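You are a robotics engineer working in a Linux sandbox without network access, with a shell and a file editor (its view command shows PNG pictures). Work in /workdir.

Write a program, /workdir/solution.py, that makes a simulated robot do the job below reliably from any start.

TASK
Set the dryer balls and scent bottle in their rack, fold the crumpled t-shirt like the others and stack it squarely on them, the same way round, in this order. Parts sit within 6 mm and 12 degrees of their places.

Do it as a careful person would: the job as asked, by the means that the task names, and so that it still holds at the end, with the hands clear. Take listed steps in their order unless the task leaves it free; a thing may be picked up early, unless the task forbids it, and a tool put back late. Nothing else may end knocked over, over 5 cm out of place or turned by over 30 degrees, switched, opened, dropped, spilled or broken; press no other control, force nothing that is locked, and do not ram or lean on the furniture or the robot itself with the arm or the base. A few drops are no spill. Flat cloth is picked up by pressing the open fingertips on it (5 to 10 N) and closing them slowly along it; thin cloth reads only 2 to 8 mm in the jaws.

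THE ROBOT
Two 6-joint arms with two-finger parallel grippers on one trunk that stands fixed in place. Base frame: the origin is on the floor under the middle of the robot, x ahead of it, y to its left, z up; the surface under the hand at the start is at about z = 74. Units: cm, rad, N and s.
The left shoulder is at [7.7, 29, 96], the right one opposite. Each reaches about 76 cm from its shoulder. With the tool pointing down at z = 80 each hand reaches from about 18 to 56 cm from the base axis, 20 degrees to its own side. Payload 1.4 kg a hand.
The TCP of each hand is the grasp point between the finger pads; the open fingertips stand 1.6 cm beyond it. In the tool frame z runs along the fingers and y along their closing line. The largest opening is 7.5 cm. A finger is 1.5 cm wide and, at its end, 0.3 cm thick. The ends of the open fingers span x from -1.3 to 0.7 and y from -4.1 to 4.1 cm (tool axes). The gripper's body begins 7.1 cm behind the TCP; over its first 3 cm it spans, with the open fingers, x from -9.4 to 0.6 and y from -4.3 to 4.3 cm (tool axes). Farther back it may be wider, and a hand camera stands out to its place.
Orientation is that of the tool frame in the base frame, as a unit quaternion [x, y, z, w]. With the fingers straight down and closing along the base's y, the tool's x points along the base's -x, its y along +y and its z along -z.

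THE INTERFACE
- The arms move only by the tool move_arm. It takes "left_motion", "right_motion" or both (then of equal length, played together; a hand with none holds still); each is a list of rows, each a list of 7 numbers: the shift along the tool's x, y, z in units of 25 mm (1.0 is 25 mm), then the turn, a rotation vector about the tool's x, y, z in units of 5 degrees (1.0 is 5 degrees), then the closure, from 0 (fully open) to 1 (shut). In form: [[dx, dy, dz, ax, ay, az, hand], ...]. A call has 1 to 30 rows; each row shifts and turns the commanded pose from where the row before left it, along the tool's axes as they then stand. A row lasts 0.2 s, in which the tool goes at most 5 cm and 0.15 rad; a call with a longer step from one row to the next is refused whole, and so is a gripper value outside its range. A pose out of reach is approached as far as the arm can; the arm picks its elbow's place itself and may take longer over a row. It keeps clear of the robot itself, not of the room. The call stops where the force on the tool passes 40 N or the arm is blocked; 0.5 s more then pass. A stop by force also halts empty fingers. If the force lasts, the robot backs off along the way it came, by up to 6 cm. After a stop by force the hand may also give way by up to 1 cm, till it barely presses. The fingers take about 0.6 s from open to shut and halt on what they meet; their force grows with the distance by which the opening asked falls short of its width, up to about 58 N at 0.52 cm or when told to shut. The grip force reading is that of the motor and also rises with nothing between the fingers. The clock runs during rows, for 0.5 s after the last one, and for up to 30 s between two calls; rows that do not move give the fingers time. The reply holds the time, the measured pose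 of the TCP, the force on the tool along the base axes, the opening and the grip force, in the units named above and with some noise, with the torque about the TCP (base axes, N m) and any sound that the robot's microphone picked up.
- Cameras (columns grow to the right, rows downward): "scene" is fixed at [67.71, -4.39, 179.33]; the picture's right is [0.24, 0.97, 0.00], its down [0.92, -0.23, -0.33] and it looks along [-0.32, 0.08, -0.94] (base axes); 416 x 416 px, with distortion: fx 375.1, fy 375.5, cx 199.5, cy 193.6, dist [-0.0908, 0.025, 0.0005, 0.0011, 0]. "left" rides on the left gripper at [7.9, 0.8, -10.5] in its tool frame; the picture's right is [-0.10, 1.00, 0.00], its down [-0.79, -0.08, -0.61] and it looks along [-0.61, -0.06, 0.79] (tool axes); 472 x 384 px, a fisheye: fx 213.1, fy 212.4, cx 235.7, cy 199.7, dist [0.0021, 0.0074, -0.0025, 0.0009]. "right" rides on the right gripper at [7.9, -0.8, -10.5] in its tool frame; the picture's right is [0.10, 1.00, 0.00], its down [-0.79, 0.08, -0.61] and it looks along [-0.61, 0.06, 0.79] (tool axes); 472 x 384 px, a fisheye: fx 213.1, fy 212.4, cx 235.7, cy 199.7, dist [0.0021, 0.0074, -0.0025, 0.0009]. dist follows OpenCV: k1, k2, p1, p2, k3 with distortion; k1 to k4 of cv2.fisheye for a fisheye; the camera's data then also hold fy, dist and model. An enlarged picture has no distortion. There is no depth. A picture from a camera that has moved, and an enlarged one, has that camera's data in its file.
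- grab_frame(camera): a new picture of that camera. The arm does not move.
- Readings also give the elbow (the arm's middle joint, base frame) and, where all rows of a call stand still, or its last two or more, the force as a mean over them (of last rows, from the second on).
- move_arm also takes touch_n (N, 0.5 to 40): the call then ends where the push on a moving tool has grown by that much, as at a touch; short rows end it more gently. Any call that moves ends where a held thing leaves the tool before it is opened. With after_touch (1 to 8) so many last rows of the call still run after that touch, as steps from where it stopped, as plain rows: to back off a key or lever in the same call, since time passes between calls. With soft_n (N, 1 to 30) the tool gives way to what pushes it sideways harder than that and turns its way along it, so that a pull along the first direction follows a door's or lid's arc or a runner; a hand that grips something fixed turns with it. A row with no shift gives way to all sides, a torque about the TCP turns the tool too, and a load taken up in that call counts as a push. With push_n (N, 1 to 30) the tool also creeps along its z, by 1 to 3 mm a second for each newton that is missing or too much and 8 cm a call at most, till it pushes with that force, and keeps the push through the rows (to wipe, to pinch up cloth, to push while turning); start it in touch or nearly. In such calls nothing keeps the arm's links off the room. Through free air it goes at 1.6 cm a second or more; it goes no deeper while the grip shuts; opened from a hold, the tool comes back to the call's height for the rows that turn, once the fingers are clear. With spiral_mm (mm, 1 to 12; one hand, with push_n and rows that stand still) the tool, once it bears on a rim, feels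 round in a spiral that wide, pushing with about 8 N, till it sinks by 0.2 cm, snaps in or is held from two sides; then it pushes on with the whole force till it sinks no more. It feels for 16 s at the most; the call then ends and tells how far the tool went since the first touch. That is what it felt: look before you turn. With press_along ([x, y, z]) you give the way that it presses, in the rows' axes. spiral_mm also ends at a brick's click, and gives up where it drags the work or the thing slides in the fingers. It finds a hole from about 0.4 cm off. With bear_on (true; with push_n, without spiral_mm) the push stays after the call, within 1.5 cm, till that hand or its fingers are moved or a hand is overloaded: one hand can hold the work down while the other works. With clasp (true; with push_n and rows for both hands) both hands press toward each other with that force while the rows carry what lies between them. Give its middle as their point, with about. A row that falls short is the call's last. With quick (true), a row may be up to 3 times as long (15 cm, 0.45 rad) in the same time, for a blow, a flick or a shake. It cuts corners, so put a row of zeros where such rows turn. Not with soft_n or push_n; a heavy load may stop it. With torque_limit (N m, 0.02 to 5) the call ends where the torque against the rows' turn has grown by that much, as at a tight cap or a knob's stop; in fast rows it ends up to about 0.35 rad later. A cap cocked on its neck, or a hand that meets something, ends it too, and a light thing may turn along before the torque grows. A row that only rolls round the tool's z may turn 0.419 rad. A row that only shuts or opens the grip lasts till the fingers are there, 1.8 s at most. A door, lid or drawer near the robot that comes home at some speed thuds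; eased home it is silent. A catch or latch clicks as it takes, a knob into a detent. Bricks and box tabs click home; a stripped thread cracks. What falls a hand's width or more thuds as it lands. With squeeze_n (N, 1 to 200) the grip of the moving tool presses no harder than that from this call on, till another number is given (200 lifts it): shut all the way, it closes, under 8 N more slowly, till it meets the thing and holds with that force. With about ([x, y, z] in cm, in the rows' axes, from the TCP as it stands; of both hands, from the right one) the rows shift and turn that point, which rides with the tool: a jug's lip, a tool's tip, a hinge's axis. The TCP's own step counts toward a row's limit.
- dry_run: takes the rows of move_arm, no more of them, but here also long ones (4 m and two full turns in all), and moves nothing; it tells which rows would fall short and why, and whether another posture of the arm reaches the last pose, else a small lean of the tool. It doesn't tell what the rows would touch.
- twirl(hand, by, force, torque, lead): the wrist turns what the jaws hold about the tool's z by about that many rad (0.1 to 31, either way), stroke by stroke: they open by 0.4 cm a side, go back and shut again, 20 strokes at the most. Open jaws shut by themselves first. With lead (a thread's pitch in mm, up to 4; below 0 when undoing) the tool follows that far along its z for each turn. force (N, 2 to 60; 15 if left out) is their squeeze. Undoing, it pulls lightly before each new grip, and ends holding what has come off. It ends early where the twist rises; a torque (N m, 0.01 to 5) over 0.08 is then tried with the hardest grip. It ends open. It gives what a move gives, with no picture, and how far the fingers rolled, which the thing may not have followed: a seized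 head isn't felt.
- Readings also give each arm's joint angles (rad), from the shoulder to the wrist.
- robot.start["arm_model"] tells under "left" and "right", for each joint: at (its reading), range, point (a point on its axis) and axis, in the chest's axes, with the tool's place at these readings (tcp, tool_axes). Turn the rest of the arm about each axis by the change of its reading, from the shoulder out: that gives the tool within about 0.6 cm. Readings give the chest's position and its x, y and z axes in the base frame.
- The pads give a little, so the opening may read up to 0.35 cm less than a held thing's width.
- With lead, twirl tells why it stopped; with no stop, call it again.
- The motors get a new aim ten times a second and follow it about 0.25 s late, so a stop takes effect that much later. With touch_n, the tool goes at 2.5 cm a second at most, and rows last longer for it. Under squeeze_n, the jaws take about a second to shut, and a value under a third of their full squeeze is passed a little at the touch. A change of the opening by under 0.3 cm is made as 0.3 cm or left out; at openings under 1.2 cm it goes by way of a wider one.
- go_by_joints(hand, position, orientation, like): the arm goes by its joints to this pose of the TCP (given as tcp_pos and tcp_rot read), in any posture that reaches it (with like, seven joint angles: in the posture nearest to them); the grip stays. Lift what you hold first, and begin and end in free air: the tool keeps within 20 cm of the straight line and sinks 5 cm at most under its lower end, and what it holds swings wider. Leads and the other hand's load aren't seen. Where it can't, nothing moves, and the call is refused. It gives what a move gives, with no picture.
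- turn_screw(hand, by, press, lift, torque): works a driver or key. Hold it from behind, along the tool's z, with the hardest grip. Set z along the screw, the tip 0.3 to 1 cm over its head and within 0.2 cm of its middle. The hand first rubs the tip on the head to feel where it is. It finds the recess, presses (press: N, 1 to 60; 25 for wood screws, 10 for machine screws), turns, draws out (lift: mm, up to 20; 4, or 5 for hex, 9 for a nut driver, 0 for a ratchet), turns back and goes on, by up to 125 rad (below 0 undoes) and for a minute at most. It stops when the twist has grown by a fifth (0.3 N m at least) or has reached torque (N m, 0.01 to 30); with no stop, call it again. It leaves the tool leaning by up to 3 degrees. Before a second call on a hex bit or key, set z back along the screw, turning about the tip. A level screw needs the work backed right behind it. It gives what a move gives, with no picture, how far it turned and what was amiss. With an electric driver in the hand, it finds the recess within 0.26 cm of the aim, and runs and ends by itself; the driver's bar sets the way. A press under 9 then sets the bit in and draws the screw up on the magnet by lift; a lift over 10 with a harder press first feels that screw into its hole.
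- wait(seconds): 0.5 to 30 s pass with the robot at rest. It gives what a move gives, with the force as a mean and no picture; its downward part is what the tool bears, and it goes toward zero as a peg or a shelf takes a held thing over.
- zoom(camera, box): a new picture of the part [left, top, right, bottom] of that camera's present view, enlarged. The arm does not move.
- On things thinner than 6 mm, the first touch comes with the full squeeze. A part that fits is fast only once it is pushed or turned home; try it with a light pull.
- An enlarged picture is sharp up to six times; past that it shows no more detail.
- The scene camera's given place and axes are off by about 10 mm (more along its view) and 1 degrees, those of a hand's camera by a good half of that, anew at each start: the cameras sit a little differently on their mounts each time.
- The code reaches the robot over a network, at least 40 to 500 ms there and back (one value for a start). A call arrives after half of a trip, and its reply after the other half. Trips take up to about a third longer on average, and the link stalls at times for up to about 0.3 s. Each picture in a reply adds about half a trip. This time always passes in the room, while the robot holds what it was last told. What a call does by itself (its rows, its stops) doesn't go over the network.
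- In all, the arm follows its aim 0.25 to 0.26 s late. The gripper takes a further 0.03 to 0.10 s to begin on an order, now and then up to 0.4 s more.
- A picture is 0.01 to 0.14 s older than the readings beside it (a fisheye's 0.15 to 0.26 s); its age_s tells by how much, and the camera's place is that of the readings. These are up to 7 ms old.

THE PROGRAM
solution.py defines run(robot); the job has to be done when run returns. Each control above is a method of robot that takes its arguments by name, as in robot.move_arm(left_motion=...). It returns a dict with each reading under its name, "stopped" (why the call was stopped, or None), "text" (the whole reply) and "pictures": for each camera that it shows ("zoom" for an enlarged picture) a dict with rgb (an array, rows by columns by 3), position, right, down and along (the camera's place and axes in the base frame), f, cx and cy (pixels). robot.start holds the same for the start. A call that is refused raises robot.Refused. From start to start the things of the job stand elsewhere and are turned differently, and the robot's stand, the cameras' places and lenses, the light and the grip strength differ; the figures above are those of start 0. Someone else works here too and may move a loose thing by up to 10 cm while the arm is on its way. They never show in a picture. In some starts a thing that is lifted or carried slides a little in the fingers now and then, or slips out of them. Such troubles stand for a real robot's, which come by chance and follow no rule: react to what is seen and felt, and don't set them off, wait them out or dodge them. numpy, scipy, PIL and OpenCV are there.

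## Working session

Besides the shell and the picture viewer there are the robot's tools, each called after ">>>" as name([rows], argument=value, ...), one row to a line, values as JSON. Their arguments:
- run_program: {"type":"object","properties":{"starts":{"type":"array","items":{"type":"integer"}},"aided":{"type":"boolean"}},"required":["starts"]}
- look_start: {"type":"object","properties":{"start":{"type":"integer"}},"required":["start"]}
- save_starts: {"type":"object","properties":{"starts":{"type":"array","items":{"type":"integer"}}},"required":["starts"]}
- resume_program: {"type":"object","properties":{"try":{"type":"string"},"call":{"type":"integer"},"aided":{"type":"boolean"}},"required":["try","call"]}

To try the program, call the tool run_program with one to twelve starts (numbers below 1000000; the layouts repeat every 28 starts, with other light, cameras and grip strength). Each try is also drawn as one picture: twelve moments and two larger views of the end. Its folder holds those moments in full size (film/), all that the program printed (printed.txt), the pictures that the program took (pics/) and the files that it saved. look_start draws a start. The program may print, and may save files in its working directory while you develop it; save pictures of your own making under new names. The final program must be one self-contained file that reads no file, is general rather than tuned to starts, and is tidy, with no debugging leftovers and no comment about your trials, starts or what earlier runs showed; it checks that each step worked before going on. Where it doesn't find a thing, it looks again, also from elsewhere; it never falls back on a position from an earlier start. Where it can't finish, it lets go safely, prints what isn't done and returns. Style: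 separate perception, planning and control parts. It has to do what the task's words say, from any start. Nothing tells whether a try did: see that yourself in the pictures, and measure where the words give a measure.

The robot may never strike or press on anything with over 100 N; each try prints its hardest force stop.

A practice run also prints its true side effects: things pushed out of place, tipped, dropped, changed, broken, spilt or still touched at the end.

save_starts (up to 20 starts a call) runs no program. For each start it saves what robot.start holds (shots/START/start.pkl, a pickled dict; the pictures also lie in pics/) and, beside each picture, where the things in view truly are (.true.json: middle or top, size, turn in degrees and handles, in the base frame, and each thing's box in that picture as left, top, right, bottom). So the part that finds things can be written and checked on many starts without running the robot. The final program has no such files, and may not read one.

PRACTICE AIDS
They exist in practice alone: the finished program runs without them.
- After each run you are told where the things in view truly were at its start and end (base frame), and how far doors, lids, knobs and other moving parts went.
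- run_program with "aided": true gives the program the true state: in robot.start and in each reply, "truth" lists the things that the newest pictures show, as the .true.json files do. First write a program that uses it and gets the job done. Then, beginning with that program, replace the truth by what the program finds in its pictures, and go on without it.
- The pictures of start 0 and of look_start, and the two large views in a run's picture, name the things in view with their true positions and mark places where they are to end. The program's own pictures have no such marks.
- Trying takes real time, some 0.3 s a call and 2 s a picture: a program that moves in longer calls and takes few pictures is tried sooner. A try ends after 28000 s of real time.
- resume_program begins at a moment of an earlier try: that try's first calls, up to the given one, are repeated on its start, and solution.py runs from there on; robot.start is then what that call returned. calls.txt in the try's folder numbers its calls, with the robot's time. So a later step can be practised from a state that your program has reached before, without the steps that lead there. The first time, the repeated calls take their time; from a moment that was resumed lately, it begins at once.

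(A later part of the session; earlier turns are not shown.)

```bash
cd /workdir; cat src/g_job.py
```

```text
# ----------------------------------------------------------------------------------------------
# The job
# ----------------------------------------------------------------------------------------------

HOVER = 7.0
BALL_FORCE, BOTTLE_FORCE = 20.0, 50.0


class Workplace:
    """The robot, and what is known about the things on its table."""

    def __init__(self, robot):
        self.arms = Arms(robot)
        self.eyes = Eyes(robot, self.arms)
        self.table = self.rack = self.bottle = self.pile = None
        self.balls, self.filled, self.bottle_seated = [], np.zeros(len(SEATS), bool), False
        self.bottle_axis, self.bottle_handled = UP, False
        self.cloth, self.false_bottles, self.false_balls = np.zeros((0, 2)), [], []

    def window(self):
        """Middle and half size of the table's top."""
        near, far, right, left = self.table
        return np.array([near + far, right + left]) / 2, np.array([far - near, left - right]) / 2 + 2

    def views(self):
        """Views of the table: first from the scene camera, then from the hands, from one place after the other."""
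        self.arms.park()
        yield self.eyes.scene()
        middle = min(self.window()[0][0], 50.0)
        for y in (25.0, 0.0, -25.0, -50.0):
            yield self.eyes.zoom(np.array([middle, y]), 32.0)
        for hand, sides in (("right", (-50.0, -15.0, -70.0)), ("left", (10.0, 40.0))):
            for y in sides:
                self.arms.travel({hand: lookout(hand, (middle, max(y, self.table.left - 108.0), TABLE_Z), 25.0)})
                yield self.eyes.hand(hand)
            self.arms.park()

    def find_table_and_rack(self):
        """Finds both, and tunes the scene camera to the left arm by a close look at the rack."""
        self.arms.park()
        self.table = find_table(self.eyes.scene())
        for view in self.views():
            rack, match = find_rack(view, *self.window(), range(0, 360, 3), 0.3)
            view = self.eyes.zoom(rack.origin, 20.0)
            rack, match = find_rack(view, rack.origin, 8.0, range(0, 360, 2))
            log('rack', rack.origin, rack.heading, match)  #D
            if match < 0.28:
                continue
            middle, turn, _ = fit_edges(view, rack_edges(view, rack, filled_seats(view, rack)), at(rack.origin, RACK_Z),
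                                        (0.8, 0.8, 2.0, 0.01, 0.01, 0.03), 0.3)
            rack = Frame(rack.origin, rack.heading + angle_of(turn[:, 0]))
            self.arms.park(["right"])
            self.arms.travel({"left": lookout("left", at(rack.origin, RACK_Z))})
            view = self.eyes.hand("left")
            close, _ = find_rack(view, rack.origin, 6.0, rack.heading + np.arange(-8, 9, 2))
            guesses = [Frame(origin, rack.heading) for origin in (close.origin, rack.origin)]
            seen, turn, match = max((fit_rack(view, guess, filled_seats(view, guess), (0.0, 0.0)) for guess in guesses), key=last)
            way = (seen - view.tool.pos) @ turn
            log('rack close', view.tool.pos + way, '%.2f' % match, 'scene', middle, tr('rack', view.tool.pos + way))  #D
            if match > 0.5:
                self.rack = Frame(view.tool.pos + way, rack.heading)
                self.eyes.offset += at(self.rack.origin, RACK_Z) - middle
                self.arms.park()
                self.table = find_table(self.eyes.scene())
                return
        raise Trouble("the rack was not found")

    def look_at_rack(self):
        """Finds the rack anew, with the arms out of the way. Gives the view."""
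        self.arms.park()
        view = self.eyes.zoom(self.rack.origin, 27.0)
        self.rack, _ = find_rack(view, self.rack.origin, 13.0, self.rack.heading + np.arange(-60, 61, 1.5))
        self.filled = filled_seats(view, self.rack)
        return view

    def look_for_balls(self):
        self.balls = []
        for view in self.views():
            if not self.balls:
                plan = Plan(view, *self.window(), TABLE_Z + 2, 0.5)
                self.cloth = plan.xy[::3, ::3][cloth_mask(plan)[::3, ::3]] if not view.fisheye else self.cloth
            known = [*at(np.reshape(self.balls, (-1, 2)), BALL_Z), *at(self.rack.world(SEATS[self.filled]), SEATED_BALL_Z)]
            self.balls += [ball for ball in find_balls(view, self.table, *self.window())
                           if all(view.miss(at(ball, BALL_Z), other) > (4.5 if view.fisheye else 3.3) for other in known)
                           and sum(length(ball - other) < 2.0 for other in self.false_balls) < 3]
            if len(self.balls) + self.filled.sum() >= len(SEATS):
                return

    def look_for_bottle(self):
        def free(xy):
            clear = on_table(self.table, xy, -1.0) & (xy[..., 1] < self.table.left - 2) & (self.rack.distance(xy, RACK_SIZE) > 0.5)
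            for ball in self.balls:
                clear &= length(xy - ball) > 3.0
            return clear

        self.bottle = None
        for view in self.views():
            found = []
            for foot, _ in find_bottle(view, *self.window(), free):
                found += upright_bottles(view if view.fisheye else self.eyes.zoom(foot, 8.0), foot, 3.0, free)
            for foot, axis, _ in find_fallen_bottle(view, *self.window()) * self.bottle_handled:
                middle = foot + BOTTLE_HEIGHT / 2 * axis
                if on_table(self.table, middle[:2], -1.0):
                    floor = RACK_Z if self.rack.distance(middle, RACK_SIZE) < 0 else TABLE_Z
                    found += fallen_bottles(view if view.fisheye else self.eyes.zoom(middle, 9.0), middle, 7.0, floor)
            found = [(score - 0.2 * sum(length(foot - other) < 2.0 for other in self.false_bottles), foot, up) for score, foot, up in found]
            log('bottle candidates', [(round(m, 2), p[:2].round().tolist(), u[2]) for m, p, u in sorted(found, key=first)[::-1][:3]])  #D
            if found and max(found, key=first)[0] > 0.72:
                _, self.bottle, self.bottle_axis = max(found, key=first)
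                return

    def look_at_pile(self, distance=20.0):
        """Finds the pile from above, in the readings of the right arm. Gives whether it is there."""
        self.arms.park(["left"])
        self.arms.travel({"right": lookout("right", at(self.pile.origin, PILE_Z), distance)})
        view = self.eyes.hand("right")
        pile, likeness = find_duck(view, self.pile.origin, 14.0, PILE_Z)
        if likeness < 0.6:
            return False
        for _ in range(2):
            middle, turn, match = fit_pile(view, pile, (0.0, 0.0), (1.5, 1.5, 1.0, 0.07, 0.07, 0.1))
            pile = Frame(middle, pile.heading + angle_of(turn[:, 0]))
        self.pile = Frame(view.tool.pos + (middle - view.tool.pos) @ turn, pile.heading)
        log('pile', self.pile.origin, '%.1f match %.2f %.2f' % (self.pile.heading, likeness, match), tp(self.pile))  #D
        return match > 0.7

    def find_pile(self):
        for view in self.views():
            middle, half = self.window()
            self.pile, likeness = find_duck(view, middle - (0.0, 15.0), half + (0.0, 15.0), PILE_Z)
            if likeness > 0.7 and self.look_at_pile():
                return
        raise Trouble("the pile of folded shirts was not found")

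    def look_at_shirt(self):
        """The shirt's silhouette, with the arms out of the way."""
        best = None
        for view in self.views():
            shirt = find_shirt(view, *self.window(), self.pile)
            if shirt and not view.fisheye:
                reach = length(shirt.rim - shirt.centre).max() + 3.0
                shirt = find_shirt(self.eyes.zoom(shirt.centre, reach), shirt.centre, reach + 3.0, self.pile)
            if shirt and shirt.whole:
                return shirt
            best = max(best, shirt, key=lambda found: found.area if found else 0.0)
        if best is None:
            raise Trouble("the shirt was not found")
        return best

    def obstacles(self, but=None):
        """All that stands on the table, but for the thing at one place."""
        top = np.moveaxis(np.mgrid[-5.6:5.7:1.6, -11.2:11.3:1.6], 0, -1)
        things = [posts(self.balls, BALL_Z + BALL_RADIUS, BALL_RADIUS),
                  posts(self.rack.world(SEATS[self.filled]), SEATED_BALL_Z + BALL_RADIUS, BALL_RADIUS)]
        if self.bottle is not None:
            height = self.bottle[2] + max(BOTTLE_HEIGHT * self.bottle_axis[2], BOTTLE_RADIUS) + 0.5
            line = self.bottle[:2] + np.outer((0.0, 3.0, 6.0), self.bottle_axis[:2])
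            things += [posts(line, height, BOTTLE_RADIUS + 0.6)] * (but is not self.bottle)
        things = np.vstack(things)
        if but is not None:
            things = things[length(things[:, :2] - but[:2]) > 1.0]
        if self.pile is not None:
            things = np.vstack([things, posts(self.pile.world(spaced(FOLDED_OUTLINE, 1.6)[0] * 0.9), PILE_Z, 1.0)])
        return np.vstack([things, posts(self.rack.world(top), RACK_Z - 0.8, 1.0), posts(self.cloth, TABLE_Z + 3.5, 0.6)])


class Racking:
    """Sets the balls and the bottle in the rack."""

    def __init__(self, place):
        self.place, self.arms, self.eyes = place, place.arms, place.eyes
        self.tilts, self.residuals, self.failed = {}, [], []
        self.held_foot, self.held_up, self.bottle_on_rack = None, None, False

    def run(self):
        """Gives what is left undone."""
        place, failures = self.place, {"ball": 0, "bottle": 0}
        for _ in range(14):
            place.look_at_rack()
            place.look_for_balls()
            if not self.bottle_on_rack and failures["bottle"] < 5:
                place.look_for_bottle()
            log('survey', np.array(place.table), 'balls', len(place.balls), place.filled * 1, place.bottle)  #D
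            steps = [("ball", seat, SEATS[seat]) for seat in np.flatnonzero(~place.filled)] * (failures["ball"] < 9)
            steps += [("bottle", None, SOCKET)] * (place.bottle is not None and not place.bottle_seated and failures["bottle"] < 5)
            steps = [step for step in steps if place.balls or step[0] == "bottle"]
            if not steps:
                break
            steps.sort(key=lambda step: (failures[step[0]] // 2, step[0] == "ball", -stretch("left", place.rack.world(step[2]))))
            for kind, seat, _ in steps:
                try:
                    if kind == "bottle" and place.bottle_axis[2] < 0.5:
                        self.stand_bottle_up()
                        break
                    if kind == "bottle":
                        self.seat_bottle()
                    elif place.balls:
                        self.seat_ball(seat)
                except Trouble as trouble:
                    print(f"Racking a {kind}: {trouble}.")
                    failures[kind] += 1
                    self.put_down_all()
                    break
        if self.residuals:
            self.eyes.offset[:2] += np.median(self.residuals, axis=0)
        empty = int((~place.filled).sum())
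        place.balls = [ball for ball in place.balls if on_table(place.table, ball)][:empty]
        return [f"{empty} of the balls not in the rack"] * (empty > 0) + ["the bottle not in the rack"] * (not place.bottle_seated)

    def put_down_all(self):
        """Sets down whatever a hand still holds, on a free spot or else where it is."""
        arms = self.arms
        for hand in SIDE:
            try:
                if arms.closure[hand] == 1 and arms.opening(hand) > 1.0:
                    self.set_aside(hand)
                elif arms.closure[hand] > 0:
                    arms.shift({hand: (0, 0, max(0.0, SAFE_Z - arms.aim[hand].pos[2]))})
                    arms.set_opening([hand], FULL_OPENING)
            except Trouble as trouble:
                print(f"Putting a thing down: {trouble}.")
                arms.let_go_gently()
                arms.closure[hand] = 0.0

    def set_aside(self, hand):
        """Sets the held ball or bottle down where both hands reach it. Gives that spot."""
        obstacles, options = self.place.obstacles(), []
        for spot in relay_spots(self.place.table, obstacles)[::3]:
            if self.arms.opening(hand) > 3.5:
                grip = best_grip(hand, at(spot, BALL_Z + 0.3), BALL_HOLD, 6.4, obstacles)
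            else:
                grip = best_grip(hand, at(spot, TABLE_Z + BOTTLE_WAIST), BOTTLE_HOLD, 4.0, obstacles, [self.tilts[hand]])
            options += [(grip.score - 0.01 * len(options), grip.pose, spot)] if grip else []
        if not options:
            raise Trouble("there is no free spot on the table")
        _, pose, spot = max(options, key=first)
        self.set_down(hand, pose)
        return spot

    def set_down(self, hand, pose):
        self.arms.travel({hand: raised(pose, 3.0)})
        self.arms.settle({hand: pose.pos + (0, 0, 3.0)}, 0.6, 1)
        self.arms.shift({hand: (0, 0, -3.4 if self.arms.opening(hand) > 3.5 else -4.6)}, 1.0)
        self.let_go(hand)

    def let_go(self, hand):
        self.arms.set_opening([hand], self.arms.opening(hand) + 0.7)
        self.arms.set_opening([hand], min(self.arms.opening(hand) + 1.2, 6.4))
        self.arms.shift({hand: (0, 0, HOVER)})
        self.arms.closure[hand] = 0.0

    def check_hold(self, hand, width):
        if abs(self.arms.opening(hand) - width) > 0.6:
            raise Trouble(f"nothing is held: the {hand} hand reads {self.arms.opening(hand)} cm")

    def sight_hole(self, hand, spot):
        """The hand's view, where it shows a hole of the rack, and the turn that levels it. Follows a rack that has moved."""
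        for last_look in (False, True):
            view = self.eyes.hand(hand)
            free = view.screens
            view.screens = free + [(view.tool.pos, view.opening / 2 + 0.6)]
            hole, turn, match = fit_rack(view, self.place.rack, self.place.filled, spot)
            view.screens = free
            if match < .6: log('   rack match %.2f' % match)  #D
            if match > (0.4 if last_look else 0.5):
                return view, hole, turn
            if not last_look:
                pose, before = self.arms.aim[hand], self.place.rack.world(spot)
                self.place.look_at_rack()
                self.arms.travel({hand: shifted(raised(pose, 1.5), at(self.place.rack.world(spot) - before, 0.0))})
        raise Trouble("the rack is not seen from the hand")

    # The balls

    def choose_ball(self):
        """The hand and the ball that are easiest, the left hand being the one that reaches the rack."""
        options = []
        for hand, (index, ball) in itertools.product(SIDE, enumerate(self.place.balls)):
            grip = best_grip(hand, at(ball, BALL_Z), BALL_HOLD, FULL_OPENING, self.place.obstacles(ball), failed=self.failed)
            if grip:
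                doubt = sum(length(ball - other) < 2.0 for other in self.place.false_balls) + (not on_table(self.place.table, ball))
                options.append((grip.score - 0.55 * (hand == "right") - doubt, hand, index, grip))
< truncated lines 283-299 >
...near or seated)
            raise Trouble("the ball is not where it was")
        self.residuals.append(centre[:2] - expected)
        target = centre - arms.pose(hand).rot @ BALL_HOLD
        arms.shift({hand: target + 4.0 * UP - arms.pose(hand).pos})
        arms.settle({hand: target + 4.0 * UP}, 0.4, 2, (1, 1, 0))
        centre, match = fit_ball(self.eyes.hand(hand), centre)
        if match < .7 or length(centre - arms.pose(hand).rot @ BALL_HOLD - target) > .8: log('   again', centre - arms.pose(hand).rot @ BALL_HOLD - target, '%.2f' % match)  #D
        if match < 0.25:
            raise Trouble("the ball has gone")
        target = centre - arms.pose(hand).rot @ BALL_HOLD
        arms.settle({hand: target}, 0.45, 1, (1, 1, 0))
        arms.shift({hand: target - arms.pose(hand).pos}, 2.0)
        arms.settle({hand: target}, 0.6, 2, (0, 0, 1))
        arms.shut([hand], BALL_FORCE)
        self.check_hold(hand, 2 * BALL_RADIUS - 0.25)
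        self.failed.pop()

    def seat_ball(self, seat):
        place, arms = self.place, self.arms
        hand, index, grip = self.choose_ball()
        if hand == "right":
            self.take_ball(hand, index, grip)
            spot = self.set_aside(hand)
            place.balls.append(spot)
            hand, index = "left", -1
            grip = best_grip(hand, at(spot, BALL_Z), BALL_HOLD, FULL_OPENING, place.obstacles(spot))
        put = best_grip(hand, at(place.rack.world(SEATS[seat]), SEATED_BALL_Z + 0.3), BALL_HOLD, 6.4, place.obstacles())
        if put is None or grip is None:
            raise Trouble("the seat is out of reach")
        self.take_ball(hand, index, grip)
        arms.travel({hand: raised(put.pose, 5.5)})
        self.check_hold(hand, 2 * BALL_RADIUS - 0.25)
        view, hole, turn = self.sight_hole(hand, SEATS[seat])
        way = (hole - view.tool.pos - view.tool.rot @ BALL_HOLD) @ turn
        target = view.tool.pos + way + (SEATED_BALL_Z - RACK_Z + 0.3) * UP
        arms.shift({hand: target + (0, 0, 2.5) - arms.pose(hand).pos})
        arms.settle({hand: target}, 0.4, 2, (1, 1, 0))
        arms.shift({hand: target - arms.pose(hand).pos}, 1.5)
        if arms.load(hand) < 3.0:
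            arms.settle({hand: target + 0.4 * UP}, 0.6, 1, (0, 0, 1))
        log('   seat', seat, 'tilt', put.tilt, 'score %.1f' % put.score, 'err', arms.pose(hand).pos - target, 'vs plan', target - put.pose.pos)  #D
        self.check_hold(hand, 2 * BALL_RADIUS - 0.25)
        self.let_go(hand)
        place.filled[seat] = True

    # The bottle

    def take_bottle(self, hand, grip):
        place, arms = self.place, self.arms
        self.failed.append(grip.pose)
        arms.park([OTHER[hand]])
        arms.travel({hand: raised(grip.pose, HOVER)})
        view = self.eyes.hand(hand)
        guesses = [foot for foot, _ in find_bottle(view, place.bottle, 4.0)[:2]] + [place.bottle]
        foot, up, match = max((fit_bottle(view, guess, 0.7) for guess in guesses), key=last)
        log('bottle', hand, place.bottle, 'tilt', grip.tilt, 'score %.1f' % grip.score, 'seen', foot - place.bottle, '%.2f' % match, tr('bottle', foot))  #D
        if match < 0.65:
            place.false_bottles.append(place.bottle)
            self.bottle_on_rack = False
            raise Trouble("the bottle is not where it was")
        self.tilts[hand] = grip.tilt
        self.grasp_bottle(hand, foot, up)
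        self.failed.pop()

    def stand_bottle_up(self):
        """Takes the fallen bottle across its body, turns the hand by a right angle and sets the bottle on its foot."""
        place, arms = self.place, self.arms
        foot, axis, obstacles = place.bottle, place.bottle_axis, place.obstacles(place.bottle)
        plans = [(righting_grips(hand, foot + FALLEN_WAIST * axis, axis, spot, obstacles, self.failed), hand)
                 for spot in relay_spots(place.table, obstacles)[::6] for hand in SIDE]
        plans = [(*plan, hand) for plan, hand in plans if plan]
        if not plans:
            raise Trouble("the fallen bottle is out of reach")
        _, take, put, hand = max(plans, key=first)
        self.failed.append(take.pose)
        arms.park([OTHER[hand]])
        arms.travel({hand: raised(take.pose, HOVER)})
        view = self.eyes.hand(hand)
        guesses = find_fallen_bottle(view, foot + BOTTLE_HEIGHT / 2 * axis, 7.0, foot[2] - BOTTLE_RADIUS)[:2] + [(foot, axis, None)]
        foot, axis, match = max((fit_bottle(view, guess, 0.6, way, 0.12) for guess, way, _ in guesses), key=last)
        log('fallen', hand, place.bottle, place.bottle_axis, 'tilt', take.tilt, 'score %.1f' % take.score, 'seen', foot - place.bottle, axis, '%.2f' % match, tr('bottle', foot + 3.2 * axis))  #D
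        if match < 0.55 or axis @ place.bottle_axis < 0.9:
            place.false_bottles.append(place.bottle)
            raise Trouble("the fallen bottle is not where it was")
        self.tilts[hand] = put.tilt
        self.grasp_bottle(hand, foot, axis, FALLEN_WAIST, FALLEN_HOLD, 0.45)
        self.set_down(hand, put.pose)

    def grasp_bottle(self, hand, foot, up, waist=BOTTLE_WAIST, hold=BOTTLE_HOLD, least_match=0.6):
        """Comes down on the bottle in two steps, looking at it after each, and shuts."""
        place, arms = self.place, self.arms
        place.bottle, place.bottle_axis, place.bottle_handled, self.bottle_on_rack = None, UP, True, False
        arms.plan_opening([hand], 6.0 if up[2] > 0.5 else 5.0)
        for height in (4.5, 0.0):
            target = foot + waist * up + height * UP - arms.pose(hand).rot @ hold
            arms.shift({hand: target - arms.pose(hand).pos}, 2.0)
            arms.settle({hand: target}, 0.35, 2)
            foot, up, match = fit_bottle(self.eyes.hand(hand), foot, 0.5, up)
            if match < .8: log('   again', foot + waist * up + height * UP - arms.pose(hand).rot @ hold - arms.pose(hand).pos, '%.2f' % match)  #D
            if match < least_match:
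                raise Trouble("the bottle has gone")
        tool = arms.pose(hand)
        arms.shut([hand], BOTTLE_FORCE)
        self.check_hold(hand, 2 * BOTTLE_RADIUS - 0.1)
        self.held_foot, self.held_up = (foot - tool.pos) @ tool.rot * (1, 0, 1), up @ tool.rot * (1, 0, 1)
        self.held_up /= length(self.held_up)

    def way_to_socket(self, in_air=False):
        """The true way from the held bottle's foot to the socket's mouth, and the bottle's axis; it may have slid."""
        self.check_hold("left", 2 * BOTTLE_RADIUS - 0.1)
        view, hole, turn = self.sight_hole("left", SOCKET)
        tool = view.tool
        foot, up = tool.pos + tool.rot @ self.held_foot, tool.rot @ self.held_up
        fits = [fit_bottle(view, foot, spread, up, sway) for spread, sway in ((0.3, 0.04), (0.6, 0.15))]
        slid = last(fits[1]) > last(fits[0]) + 0.1
        if last(fits[int(slid)]) > 0.6:
            foot, up, _ = fits[int(slid)]
        log('   way', (hole - foot) @ turn, 'slid', (foot - view.tool.pos) @ view.tool.rot - self.held_foot, 'up', up @ turn, '%.2f %.2f' % (fits[0][2], fits[1][2]), tb())  #D
        if in_air and slid:
            self.held_foot, self.held_up = (foot - tool.pos) @ tool.rot, up @ tool.rot
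        return (hole - foot) @ turn, up @ turn

    def camera_side(self):
        return -at(unit(yaw_and_lean(self.arms.aim["left"].rot)[0]), 0.0)

    def slanted(self, up, slant, most=22.0):
        """The hand's pose that turns the held bottle about its foot, till it leans to the camera by the angle slant."""
        aim, back = self.arms.aim["left"], self.camera_side()
        turn = turn_about(np.cross(UP, back) * math.radians(np.clip(slant - math.degrees(math.asin(up @ back)), -most, most)))
        foot = aim.pos + aim.rot @ self.held_foot
        return Pose(foot + turn @ (aim.pos - foot), turn @ aim.rot)

    def right_bottle(self, up, slant):
        """Sets the bottle upright in its socket, pressing it down; it leans hardly more than by the slant it came with."""
        arms, back = self.arms, self.camera_side()
        slack = (arms.aim["left"].pos - arms.pose("left").pos) @ back
        pose = shifted(self.slanted(up, 0, slant + 3.0), -0.6 * slack * back - 0.8 * UP * (arms.load("left") < 8.0))
        log('   right', reachable("left", pose, 0.03), 'slack %.1f' % slack)  #D
        arms.move({"left": [pose]}, 1.0)

    def seat_bottle(self):
        """Takes the bottle to its socket, by way of a better spot on the table if the hand would have to lean much."""
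        place, arms = self.place, self.arms
        socket, obstacles = at(place.rack.world(SOCKET), RACK_Z - SOCKET_DEPTH), place.obstacles(place.bottle)
        direct = bottle_grips("left", place.bottle, socket, obstacles, self.failed, BOTTLE_SLANTS)
        alone = best_grip("left", socket + BOTTLE_WAIST * UP, BOTTLE_HOLD, 4.0, obstacles, np.add(TILTS, BOTTLE_SLANTS[0]))
        if alone is None:
            raise Trouble("the bottle's socket is out of reach")
        if direct is None or direct[0] < alone.score - 0.1:
            relays = []
            for spot in at(relay_spots(place.table, obstacles)[::5], TABLE_Z):
                onward = bottle_grips("left", spot, socket, obstacles, self.failed, BOTTLE_SLANTS)
                for hand in SIDE:
                    there = bottle_grips(hand, place.bottle, spot, obstacles, self.failed)
                    if there and onward:
                        relays.append((min(there[0], onward[0]), hand, there, onward, spot))
                if relays and max(relays, key=first)[0] > alone.score - 0.1:
                    break
            if relays and (direct is None or max(relays, key=first)[0] > direct[0] + 0.2):
                _, hand, (_, take, put), direct, spot = max(relays, key=first)
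                self.take_bottle(hand, take)
                self.set_down(hand, put.pose)
                place.bottle = spot
        if direct is None:
            raise Trouble("the bottle is out of reach")
        _, take, put = direct
        slant = put.tilt - take.tilt
        self.take_bottle("left", take)
        arms.travel({"left": raised(put.pose, SOCKET_DEPTH + 4.0)})
        log('   socket tilt', put.tilt, slant, 'score %.1f' % put.score, 'foot', self.held_foot)  #D
        self.insert_bottle(slant)
        for tries in range(4):
            self.let_go("left")
            foot, up = self.inspect_socket(0.7 + 0.2 * tries)
            if place.bottle_seated or not self.bottle_on_rack or tries == 3:
                break
            arms.move({"left": [Pose(arms.aim["left"].pos, put.pose.rot)]})
            self.grasp_bottle("left", foot, up)
            if tries == 1:
                self.insert_bottle(slant)
            else:
                self.right_bottle(self.way_to_socket()[1], slant)
        if not place.bottle_seated:
            raise Trouble("the bottle does not stand in its socket")

    def inspect_socket(self, leeway):
        """Tells from above whether the bottle stands right in its socket, wrong, or not there. Gives its foot and axis."""
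        place = self.place
        view, hole, turn = self.sight_hole("left", SOCKET)
        fits = [fit_bottle(view, hole - depth * turn[:, 2], spread, turn[:, 2], sway)
                for depth, spread, sway in ((SOCKET_DEPTH, 0.15, 0.05), (0.8, 0.4, 0.2))]
        foot, up, match = fits[int(last(fits[1]) > last(fits[0]) + 0.12)]
        top = (foot + BOTTLE_HEIGHT * up - hole) @ turn
        log('   socket: top', top, up @ turn, '%.2f %.2f' % (fits[0][2], fits[1][2]), tb())  #D
        pose, socket = self.arms.aim["left"], at(place.rack.world(SOCKET), RACK_Z - SOCKET_DEPTH)
        scene = place.look_at_rack()
        close = self.eyes.zoom(socket, 11.0)
        sightings = upright_bottles(close, socket, 2.5, floor=socket[2]) + fallen_bottles(close, socket, 9.0, RACK_Z)
        best, offset = max(sightings, key=first, default=Sighting(0.0, socket, UP)), cap_offset(scene, place.rack, place.filled)
        log('   cap offset', offset, [(round(m, 2), u[2]) for m, _, u in sightings], tb())  #D
        self.bottle_on_rack = match > 0.55 and top[2] > 4.5 and (best.up[2] > 0.5 or best.score < 0.72 or match > 0.88)
        if offset is None:
            centred = length(top[:2]) < leeway
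        else:
            centred = length(offset) < (0.95 if length(top[:2]) < leeway else 0.65)
        place.bottle_seated = self.bottle_on_rack and centred and top[2] < BOTTLE_HEIGHT - 0.5
        if match < 0.65 and best.up[2] > 0.5 and best.score > 0.8 and offset is not None:
            self.bottle_on_rack, place.bottle_seated = True, length(offset) < 0.65
        place.bottle = at(place.rack.world(SOCKET), RACK_Z - SOCKET_DEPTH) if self.bottle_on_rack else None
        if place.bottle_seated or not self.bottle_on_rack:
            return foot, up
        self.arms.travel({"left": pose})
        if offset is None or length(top[:2]) > leeway or top[2] > BOTTLE_HEIGHT - 0.5:
            return foot, up
        view, hole, turn = self.sight_hole("left", SOCKET)
        up = at(offset, (CAP_FOOT + BOTTLE_HEIGHT) / 2)
        return fit_bottle(view, hole - SOCKET_DEPTH * turn[:, 2], 0.2, turn @ up / length(up))[:2]

    def insert_bottle(self, slant):
        """Dips the low edge of the slanted bottle into the socket and draws it down the wall, which centres it."""
        arms, back, short = self.arms, self.camera_side(), 0.9
        for aside in (0.0, 0.0, 0.3, -0.3):
            arms.shift({"left": max(0.0, RACK_Z + BOTTLE_WAIST + 4.0 - arms.aim["left"].pos[2]) * UP})
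            way, up = self.way_to_socket(in_air=True)
            arms.move({"left": [shifted(self.slanted(up, slant), way + 2.6 * UP - 0.8 * back)]}, 1.5)
            mouth = self.way_to_socket(in_air=True)[0] + arms.pose("left").pos
            arms.settle({"left": mouth + 1.1 * UP - short * back + aside * np.cross(UP, back)}, 0.15, 4, (1, 1, 0.6))
            arms.shift({"left": (mouth[2] - 0.9 - arms.pose("left").pos[2]) * UP}, 0.5)
            touch = arms.pose("left").pos[2]
            log('   down', arms.pose("left").pos - mouth, arms.reading['left_ft_force'])  #D
            for _ in range(7):
                moved = arms.pose("left").pos - mouth
                if touch - arms.pose("left").pos[2] > 0.65 or moved[2] < -1.5 or moved @ back > 0.7:
                    break
                arms.shift({"left": 0.7 * back - 0.45 * UP * (arms.load("left") < 7.0)}, 0.35)
            log('   swept', _, arms.pose("left").pos - mouth, arms.reading['left_ft_force'])  #D
            way, up = self.way_to_socket()
            height = arms.pose("left").pos[2]
            if way @ back < 0.1:
                short += 0.5
            elif way[2] > 0.3 and np.average((way[2], mouth[2] - height, touch - height + 0.3), weights=(1, 1, 2)) > 0.65:
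                self.right_bottle(up, slant)
                return
        arms.shift({"left": 5.0 * UP})
        raise Trouble("the bottle does not go into its socket")
```

```bash
cd /workdir; cat src/f_control.py src/z_run.py src/c_eyes.py; cat dev/spy.py; cat dev/build.sh; cat dev/sp.py
```

```text
# ----------------------------------------------------------------------------------------------
# Control
# ----------------------------------------------------------------------------------------------

FULL_OPENING = 7.5


class Arms:
    """Moves the hands. The rows of move_arm are relative, so it keeps track of the commanded poses."""

    def __init__(self, robot):
        self.robot, self.reading = robot, robot.start
        self.aim = {hand: self.pose(hand) for hand in SIDE}
        self.closure = {hand: 0.0 for hand in SIDE}
        self.unsure = set(SIDE)

    def pose(self, hand):
        return Pose(np.array(self.reading[hand + "_tcp_pos"]), Rotation.from_quat(self.reading[hand + "_tcp_rot"]).as_matrix())

    def opening(self, hand):
        return self.reading[hand + "_opening"]

    def load(self, hand):
        """The upward push on the hand, in N."""
        return self.reading[hand + "_ft_force"][2]

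    def lag(self, hand):
        """How far the hand stays above its commanded height."""
        return self.pose(hand).pos[2] - self.aim[hand].pos[2]

    def _motions(self, rows):
        return {hand + "_motion": [[*map(float, row), self.closure[hand]] for row in rows[hand]] for hand in rows}

    def keep_apart(self, paths, margin):
        """Whether the robot lets the two hands follow these paths together, even if each strays by margin toward the other."""
        steps = [dict(self.aim)]
        for leg in passage(self.aim, {hand: path[0] for hand, path in paths.items()}):
            steps += [{**steps[-1], **dict(zip(leg, row))} for row in list(zip(*leg.values()))[2:-1]]
        steps += [dict(zip(SIDE, drawn_together(left, right, margin))) for left, right in zip(paths["left"], paths["right"])]
        reply = self.robot.dry_run(**self._motions({hand: rows_between([step[hand] for step in steps])[:30] for hand in SIDE}))
        if "other arm" in reply["text"]: log('   dry', '%.1f' % min(map(arm_gap, *paths.values())), reply["text"][:100])  #D
        return "other arm" not in reply["text"]

    def _send(self, rows, **options):
        self.reading = self.robot.move_arm(**self._motions(rows), **options)
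        if self.reading["stopped"]:
            log('   !! STOP', self.reading["stopped"], {h: self.pose(h).pos for h in rows})  #D
            self.aim.update({hand: self.pose(hand) for hand in rows})
            self.unsure.update(rows)

    def _short_row(self):
        """The number of the row that fell short of its pose in the last call, or None."""
        notes = [value for name, value in self.reading.items() if "out of reach" in name]
        if notes: log('   !! SHORT', {k: v for k, v in self.reading.items() if "out of reach" in k}, {h: self.pose(h).pos for h in SIDE})  #D
        return min((int(number) for note in notes for number in re.findall(r"\d+", note)[:1]), default=None)

    def _off_stand(self, hand, pose):
        return shifted(pose, (np.clip(finger_overlap(pose, FULL_OPENING * (1 - self.closure[hand])), 0.0, 1.5), 0.0, 0.0))

    def move(self, paths, step=4.5):
        """Leads the hands along their paths, in step with each other. A stiff joint may block an arm; it then starts anew."""
        tracks, hitches = weave(self.aim, paths, step), 0
        while min(map(len, tracks.values())) > 1:
            parts = {hand: [self.aim[hand]] + [self._off_stand(hand, pose) for pose in track[1:31]] for hand, track in tracks.items()}
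            self._send({hand: rows_between(part) for hand, part in parts.items()})
            stop = self.reading["stopped"]
            if stop and ("blocked" not in stop or hitches == 2):
                raise Trouble("the arm was " + stop.split(";")[0])
            if stop:
                if all(length(self.aim[hand].pos - paths[hand][-1].pos) < 1.5 for hand in paths):
                    return
                row, hitches = int(re.findall(r"\d+", stop)[0]), hitches + 1
                tracks = weave(self.aim, {hand: track[row:] for hand, track in tracks.items()}, step)
                continue
            short = self._short_row()
            self.aim.update({hand: part[min(short or 30, len(part) - 1)] for hand, part in parts.items()})
            if short:
                self.unsure.update(parts)
                raise Trouble("the arm fell short of a pose")
            tracks = {hand: track[30:] for hand, track in tracks.items()}

    def shift(self, shifts, step=3.0):
        self.move({hand: [shifted(self.aim[hand], shift)] for hand, shift in shifts.items()}, step)

    def travel(self, goals, height=SAFE_Z):
        for paths in passage(self.aim, goals, height):
            self.move(paths)

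    def settle(self, places, tolerance=0.3, tries=3, axes=(1, 1, 1)):
        """Moves the command on till the soft arms have truly brought their TCPs to the places."""
        for _ in range(tries):
            errors = {hand: (place - self.pose(hand).pos) * axes for hand, place in places.items()}
            errors = {hand: error for hand, error in errors.items() if length(error) > tolerance}
            if errors:
                self.shift({hand: error * min(1.0, 4.0 / length(error)) for hand, error in errors.items()})

    def press(self, hands, height):
        """Lowers the hands, which have just come down to about this height over the table, till they bear on it.

        A far arm is softer, so it takes longer steps, and its hand would slide outward."""
        stretches = {hand: stretch(hand, self.aim[hand].pos) for hand in hands}
        self.shift({hand: at(np.interp(far, (45.0, 66.0), (0.0, -0.8)) * unit(bearing(hand, self.aim[hand].pos)),
                             np.interp(far, (36.0, 48.0), (0.35, -0.3)) - height) for hand, far in stretches.items()}, 0.6)
        full = {hand: np.interp(far, (40.0, 54.0), (0.7, 1.1)) for hand, far in stretches.items()}
        steps = dict(full)
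        for n in range(6):
            before = {hand: self.pose(hand).pos[2] for hand in steps}
            self.shift({hand: -step * UP for hand, step in steps.items()}, 1.2)
            sunk = {hand: before[hand] - self.pose(hand).pos[2] for hand in steps}
            lacks = {hand: max(1.55 * full[hand] - self.lag(hand), 0.5 * (sunk[hand] > 0.45 * steps[hand])) for hand in steps}
            steps = {hand: np.clip(lack, 0.35, full[hand]) for hand, lack in lacks.items() if lack > 0.15}
            if not steps:
                break
        log('   press', n, {h: 'lag %.1f F %.0f' % (self.lag(h), self.load(h)) for h in hands})  #D

    def plan_opening(self, hands, opening):
        """Has the fingers go to this opening with the next move."""
        self.closure.update({hand: round(1 - opening / FULL_OPENING, 3) for hand in hands})

    def set_opening(self, hands, opening, **options):
        self.plan_opening(hands, opening)
        self._send({hand: np.zeros((1, 6)) for hand in hands}, **options)

    def shut(self, hands, force):
        self.set_opening(hands, 0.0, squeeze_n=force)

    def let_go_gently(self):
        """Lowers whatever a hand holds till it touches something, and opens."""
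        for hand in SIDE:
            if self.closure[hand] == 1:
                for _ in range(4):
                    track = [raised(self.aim[hand], -1.2 * row) for row in range(11)]
                    self.aim[hand] = track[-1]
                    self._send({hand: rows_between(track)}, touch_n=15.0)
                    if self.reading["stopped"] or self._short_row():
                        break
                self.set_opening([hand], self.opening(hand) + 2.0)

    def park(self, hands=tuple(SIDE)):
        """Takes the hands out of the way and out of the scene camera's view: together, or else one after the other."""
        for group in (hands, *([hand] for hand in hands)):
            away = {hand: park_pose(hand) for hand in group if length(self.aim[hand].pos - park_pose(hand).pos) > 0.5}
            try:
                if away:
                    self.travel(away)
            except Trouble as trouble:
                print(f"Clearing the table: {trouble}.")
        for hand in self.unsure & set(hands):
            pose = park_pose(hand)
            try:
                self.reading = self.robot.go_by_joints(hand=hand, position=pose.pos.tolist(),
                                                       orientation=Rotation.from_matrix(pose.rot).as_quat().tolist(),
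                                                       like=list(self.reading[hand + "_joint angles"]))
            except self.robot.Refused as refusal:
                print(f"Clearing the table: {refusal}.")
            else:
                self.aim[hand] = pose
                self.unsure.discard(hand)


def run(robot):
    robot = spy(robot)  #D
    place, undone = Workplace(robot), []
    for name, stage in (("finding the rack", place.find_table_and_rack), ("racking", Racking(place).run), ("folding", Folding(place).run)):
        try:
            undone += stage() or []
        except (Trouble, robot.Refused) as trouble:
            undone.append(f"{name} ({trouble})")
            place.arms.let_go_gently()
            if place.rack is None:
                break
    place.arms.park()
    print("Not done: " + "; ".join(undone) if undone else "Done.")
class Eyes:
    """Takes the pictures and corrects them for the cameras' errors."""

    def __init__(self, robot, arms):
        self.robot, self.arms = robot, arms
        self.offset = np.zeros(3)
        self.scene_camera = View(robot.start["pictures"]["scene"])
        self.wood = {name: wood_tone(View(robot.start["pictures"][name])) for name in ("scene", *SIDE)}
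        self.mount_errors = {hand: [mount_error(View(robot.start["pictures"][hand]), arms.pose(hand))] for hand in SIDE}

    def _arm_screens(self, hands):
        return [ball for hand in hands for ball in zip(*arm_balls(hand, self.arms.pose(hand)))]

    def _scene_view(self, picture):
        view = View(picture, self.wood["scene"])
        view.position += self.offset
        view.screens = self._arm_screens(SIDE)
        keep(view, self.wood['scene'])  #D
        return view

    def scene(self):
        return self._scene_view(self.robot.grab_frame(camera="scene")["pictures"]["scene"])

    def zoom(self, centre, half):
        """The scene camera's enlarged view of a round patch of the table."""
        rim = at(np.array([unit(a) for a in range(0, 360, 30)]) * half + centre[:2], TABLE_Z + 2) - self.offset
        pixels, most = self.scene_camera.pixels(rim), min(self.scene_camera.lit.shape) - 1
        side = int(min(np.ptp(pixels, axis=0).max(), most))
        left, top = np.clip((pixels.min(axis=0) + pixels.max(axis=0) - side) / 2, 0, most - side).astype(int).tolist()
        return self._scene_view(self.robot.zoom(camera="scene", box=[left, top, left + side, top + side])["pictures"]["zoom"])

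    def hand(self, hand):
        time.sleep(PICTURE_LAG)
        view = View(self.robot.grab_frame(camera=hand)["pictures"][hand], self.wood[hand])
        tool, opening = self.arms.pose(hand), self.arms.opening(hand)
        if opening > 7.4 and len(self.mount_errors[hand]) < 5:
            self.mount_errors[hand].append(mount_error(view, tool))
        view.position += tool.rot @ np.median(self.mount_errors[hand], axis=0)
        view.tool, view.opening, view.screens = tool, opening, self._arm_screens([OTHER[hand]])
        keep(view, self.wood[hand])  #D
        return view




import time, pickle
np.set_printoptions(precision=1, suppress=True, linewidth=200)
_LOG = open('log.txt', 'a'); _S = {'t': 0, 'truth': [], 'n': 0, 'cap': 1080, 'T0': time.time()}
def log(*a): print('%3d %5.1f' % (_S['n'], _S['t']), *a, file=_LOG, flush=True)
def tr(name, p):
    T = [np.array(t['centre']) for t in _S['truth'] if name in t['name']]
    return 'true-seen %s' % (min(T, key=lambda c: length(c - p)) - p) if T else ''
class spy:
    def __init__(s, robot): s.r = robot; s.start = robot.start; s.Refused = robot.Refused
    def __getattr__(s, n):
        def call(**k):
            r = getattr(s.r, n)(**k); _S['n'] += 1; _S['t'] = r.get('time_s', _S['t'])
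            if _S['t'] > _S['cap']: raise TimeoutError('cap')
            if r.get('pictures'): _S['truth'] = r.get('truth', [])
            return r
        return call
_print = print
def print(*a, **k):
    _print(*a, **k)
    if 'file' not in k: log('PRINT', *a)
def keep(view, wood):
    d = {k: v for k, v in vars(view).items() if k not in ('tone', 'lit')}
    if d['tool'] is not None: d['tool'] = tuple(d['tool'])
    pickle.dump((_S['n'], d, wood, _S['truth']), open('views.pkl', 'ab'))
def tb():
    R = [t for t in _S['truth'] if 'rack' in t['name']]; B = [t for t in _S['truth'] if 'bottle' in t['name']]
    if not R or not B: return ''
    c = np.array(B[0]['centre']); s = min((at(Frame(R[0]['centre'], R[0]['yaw'] + k).world(SOCKET), RACK_Z + 3.2) for k in (0, 180)), key=lambda p: length(p - c))
    return 'TRUE middle-socket %s tilt %s' % (c - s, B[0]['tilt'])
def _shirt(): return next((t for t in _S['truth'] if 'lies_open' in t), None)
def _pile(): return max((t for t in _S['truth'] if 'folded' in t['name'] and 'lies_open' not in t), key=lambda t: t['centre'][2], default=None)
def ts():
    t = _shirt()
    return 'TRUE c %s open %.2f neck %s top %.1f wall %.0f' % (np.array(t['centre']), t['lies_open'], np.array(t['neck']), t['top_z'], time.time() - _S['T0']) if t else ''
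def tp(F):
    t = _pile()
    return 'TRUE-seen %s %.1f' % (np.array(t['centre'][:2]) - F.origin, wrap(t['yaw'] + 90 - F.heading)) if t else ''
def te():
    t, p = _shirt(), _pile()
    if not t or not p: return ''
    F = Frame(p['centre'], p['yaw'] + 90)
    return 'ON PILE centre %s neck %s corners %s hem %s' % (F.local(t['centre']), F.local(t['neck']), F.local(t['corners']).ravel(), F.local(t['own_corners'][:2]).ravel())
def lit(x):
    if isinstance(x, Frame): return 'Frame(%r, %r)' % (x.origin.tolist(), x.heading)
    if isinstance(x, np.ndarray): return 'np.array(%r, %r).reshape(%r)' % (x.tolist(), x.dtype.name, x.shape)
    if isinstance(x, np.generic): return repr(x.item())
    if isinstance(x, dict): return '{%s}' % ', '.join('%r: %s' % (k, lit(v)) for k, v in x.items())
    if hasattr(x, '_fields'): return '%s(%s)' % (type(x).__name__, ', '.join(map(lit, x)))
    if isinstance(x, list): return '[%s]' % ', '.join(map(lit, x))
    if isinstance(x, tuple): return '(%s,)' % ', '.join(map(lit, x)) if x else '()'
    return repr(x)
def mark(name, f):
    skip = ('robot', 'reading', 'arms', 'eyes', 'place', 'hands', 'site', 'scene_camera', 'chance')
    state = {k: {n: v for n, v in vars(o).items() if n not in skip} for k, o in dict(place=f.place, arms=f.arms, eyes=f.eyes, hands=f.hands, fold=f).items()}
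    open('marks.txt', 'a').write('%s %d %s\n' % (name, _S['n'], lit(state)))
def restore(robot, n, state):
    _S['n'] = n; robot = spy(robot); place = Workplace.__new__(Workplace); arms = place.arms = Arms.__new__(Arms); eyes = place.eyes = Eyes.__new__(Eyes)
    arms.robot = eyes.robot = robot; eyes.arms = arms; arms.reading = robot.wait(seconds=.5); eyes.scene_camera = View(robot.grab_frame(camera='scene')['pictures']['scene'])
    f = Folding(place); place.bottle_axis, place.bottle_handled = UP, True
    for k, o in dict(place=place, arms=arms, eyes=eyes, hands=f.hands, fold=f).items(): vars(o).update(state[k])
    f.site = Site(place.table, place.rack, place.pile, eyes.scene())
    return f
_run = run
def run(robot):
    try: _run(robot)
    except Exception as e:
        import traceback; t = traceback.extract_tb(e.__traceback__); print('CRASH', repr(e), [(f.name, f.lineno) for f in t[-4:]])
#!/bin/bash
# build.sh [extra dev files]: concatenates the source parts into solution.py
cd /workdir; cat src/*.py $(for f in "$@"; do echo dev/$f; done) > solution.py; python3 -m py_compile solution.py; date
# sp.py RUN [starts]: the course of the spreading, short
import sys,glob,re
run=sys.argv[1]; want=sys.argv[2:]
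for d in sorted(glob.glob(f'/workdir/runs/{run}_start*'),key=lambda d:int(d.split('start')[1])):
    s=d.split('start')[1]
    if want and s not in want: continue
    out=[]; act=''
    for l in open(d+'/log.txt'):
        m=re.search(r'^(\d+) +([\d.]+) shirt \[.*area (\d+) collar \[.*?\] (-?\d+) ([\d.]+) body \[.*?\] (-?\d+) ([\d.]+) (\w+)',l)
        if m: out.append(f"{act}>{m[3]}/{m[5][1:]}/{m[7][:3]}{'^' if m[8]=='True' else ''}"); act=' '
        elif 'shoulder lay' in l: act+='S'
        elif 'hem lay' in l: act+='H'
        elif ' tug ' in l: act+='T'
        elif ' pinch ' in l and 'left' in l and 'right' in l: act+='p'
        elif 'taut' in l: act+='t'
        elif 'STOP' in l and out: act+='!' if 'force' in l else 'b'
        elif 'PRINT' in l and out:
            t=l.split('PRINT ')[1]
            act+='['+('nocloth' if 'no cloth' in t else 'short' if 'short' in t else 'moved' if 'not lie where' in t else 'stop' if 'stopped' in t else 'reach' if 'reach' in t else t.split(': ')[-1].strip()[:22])+']'
        elif re.search(r'\d strip \[',l) and 'F' not in act: act+=' F%d'%float(l.split()[1])
        elif ' half [' in l: act+=' half'
        elif ' package ' in l: act+=' pkg'
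    print('==',s,''.join(out),act)
```

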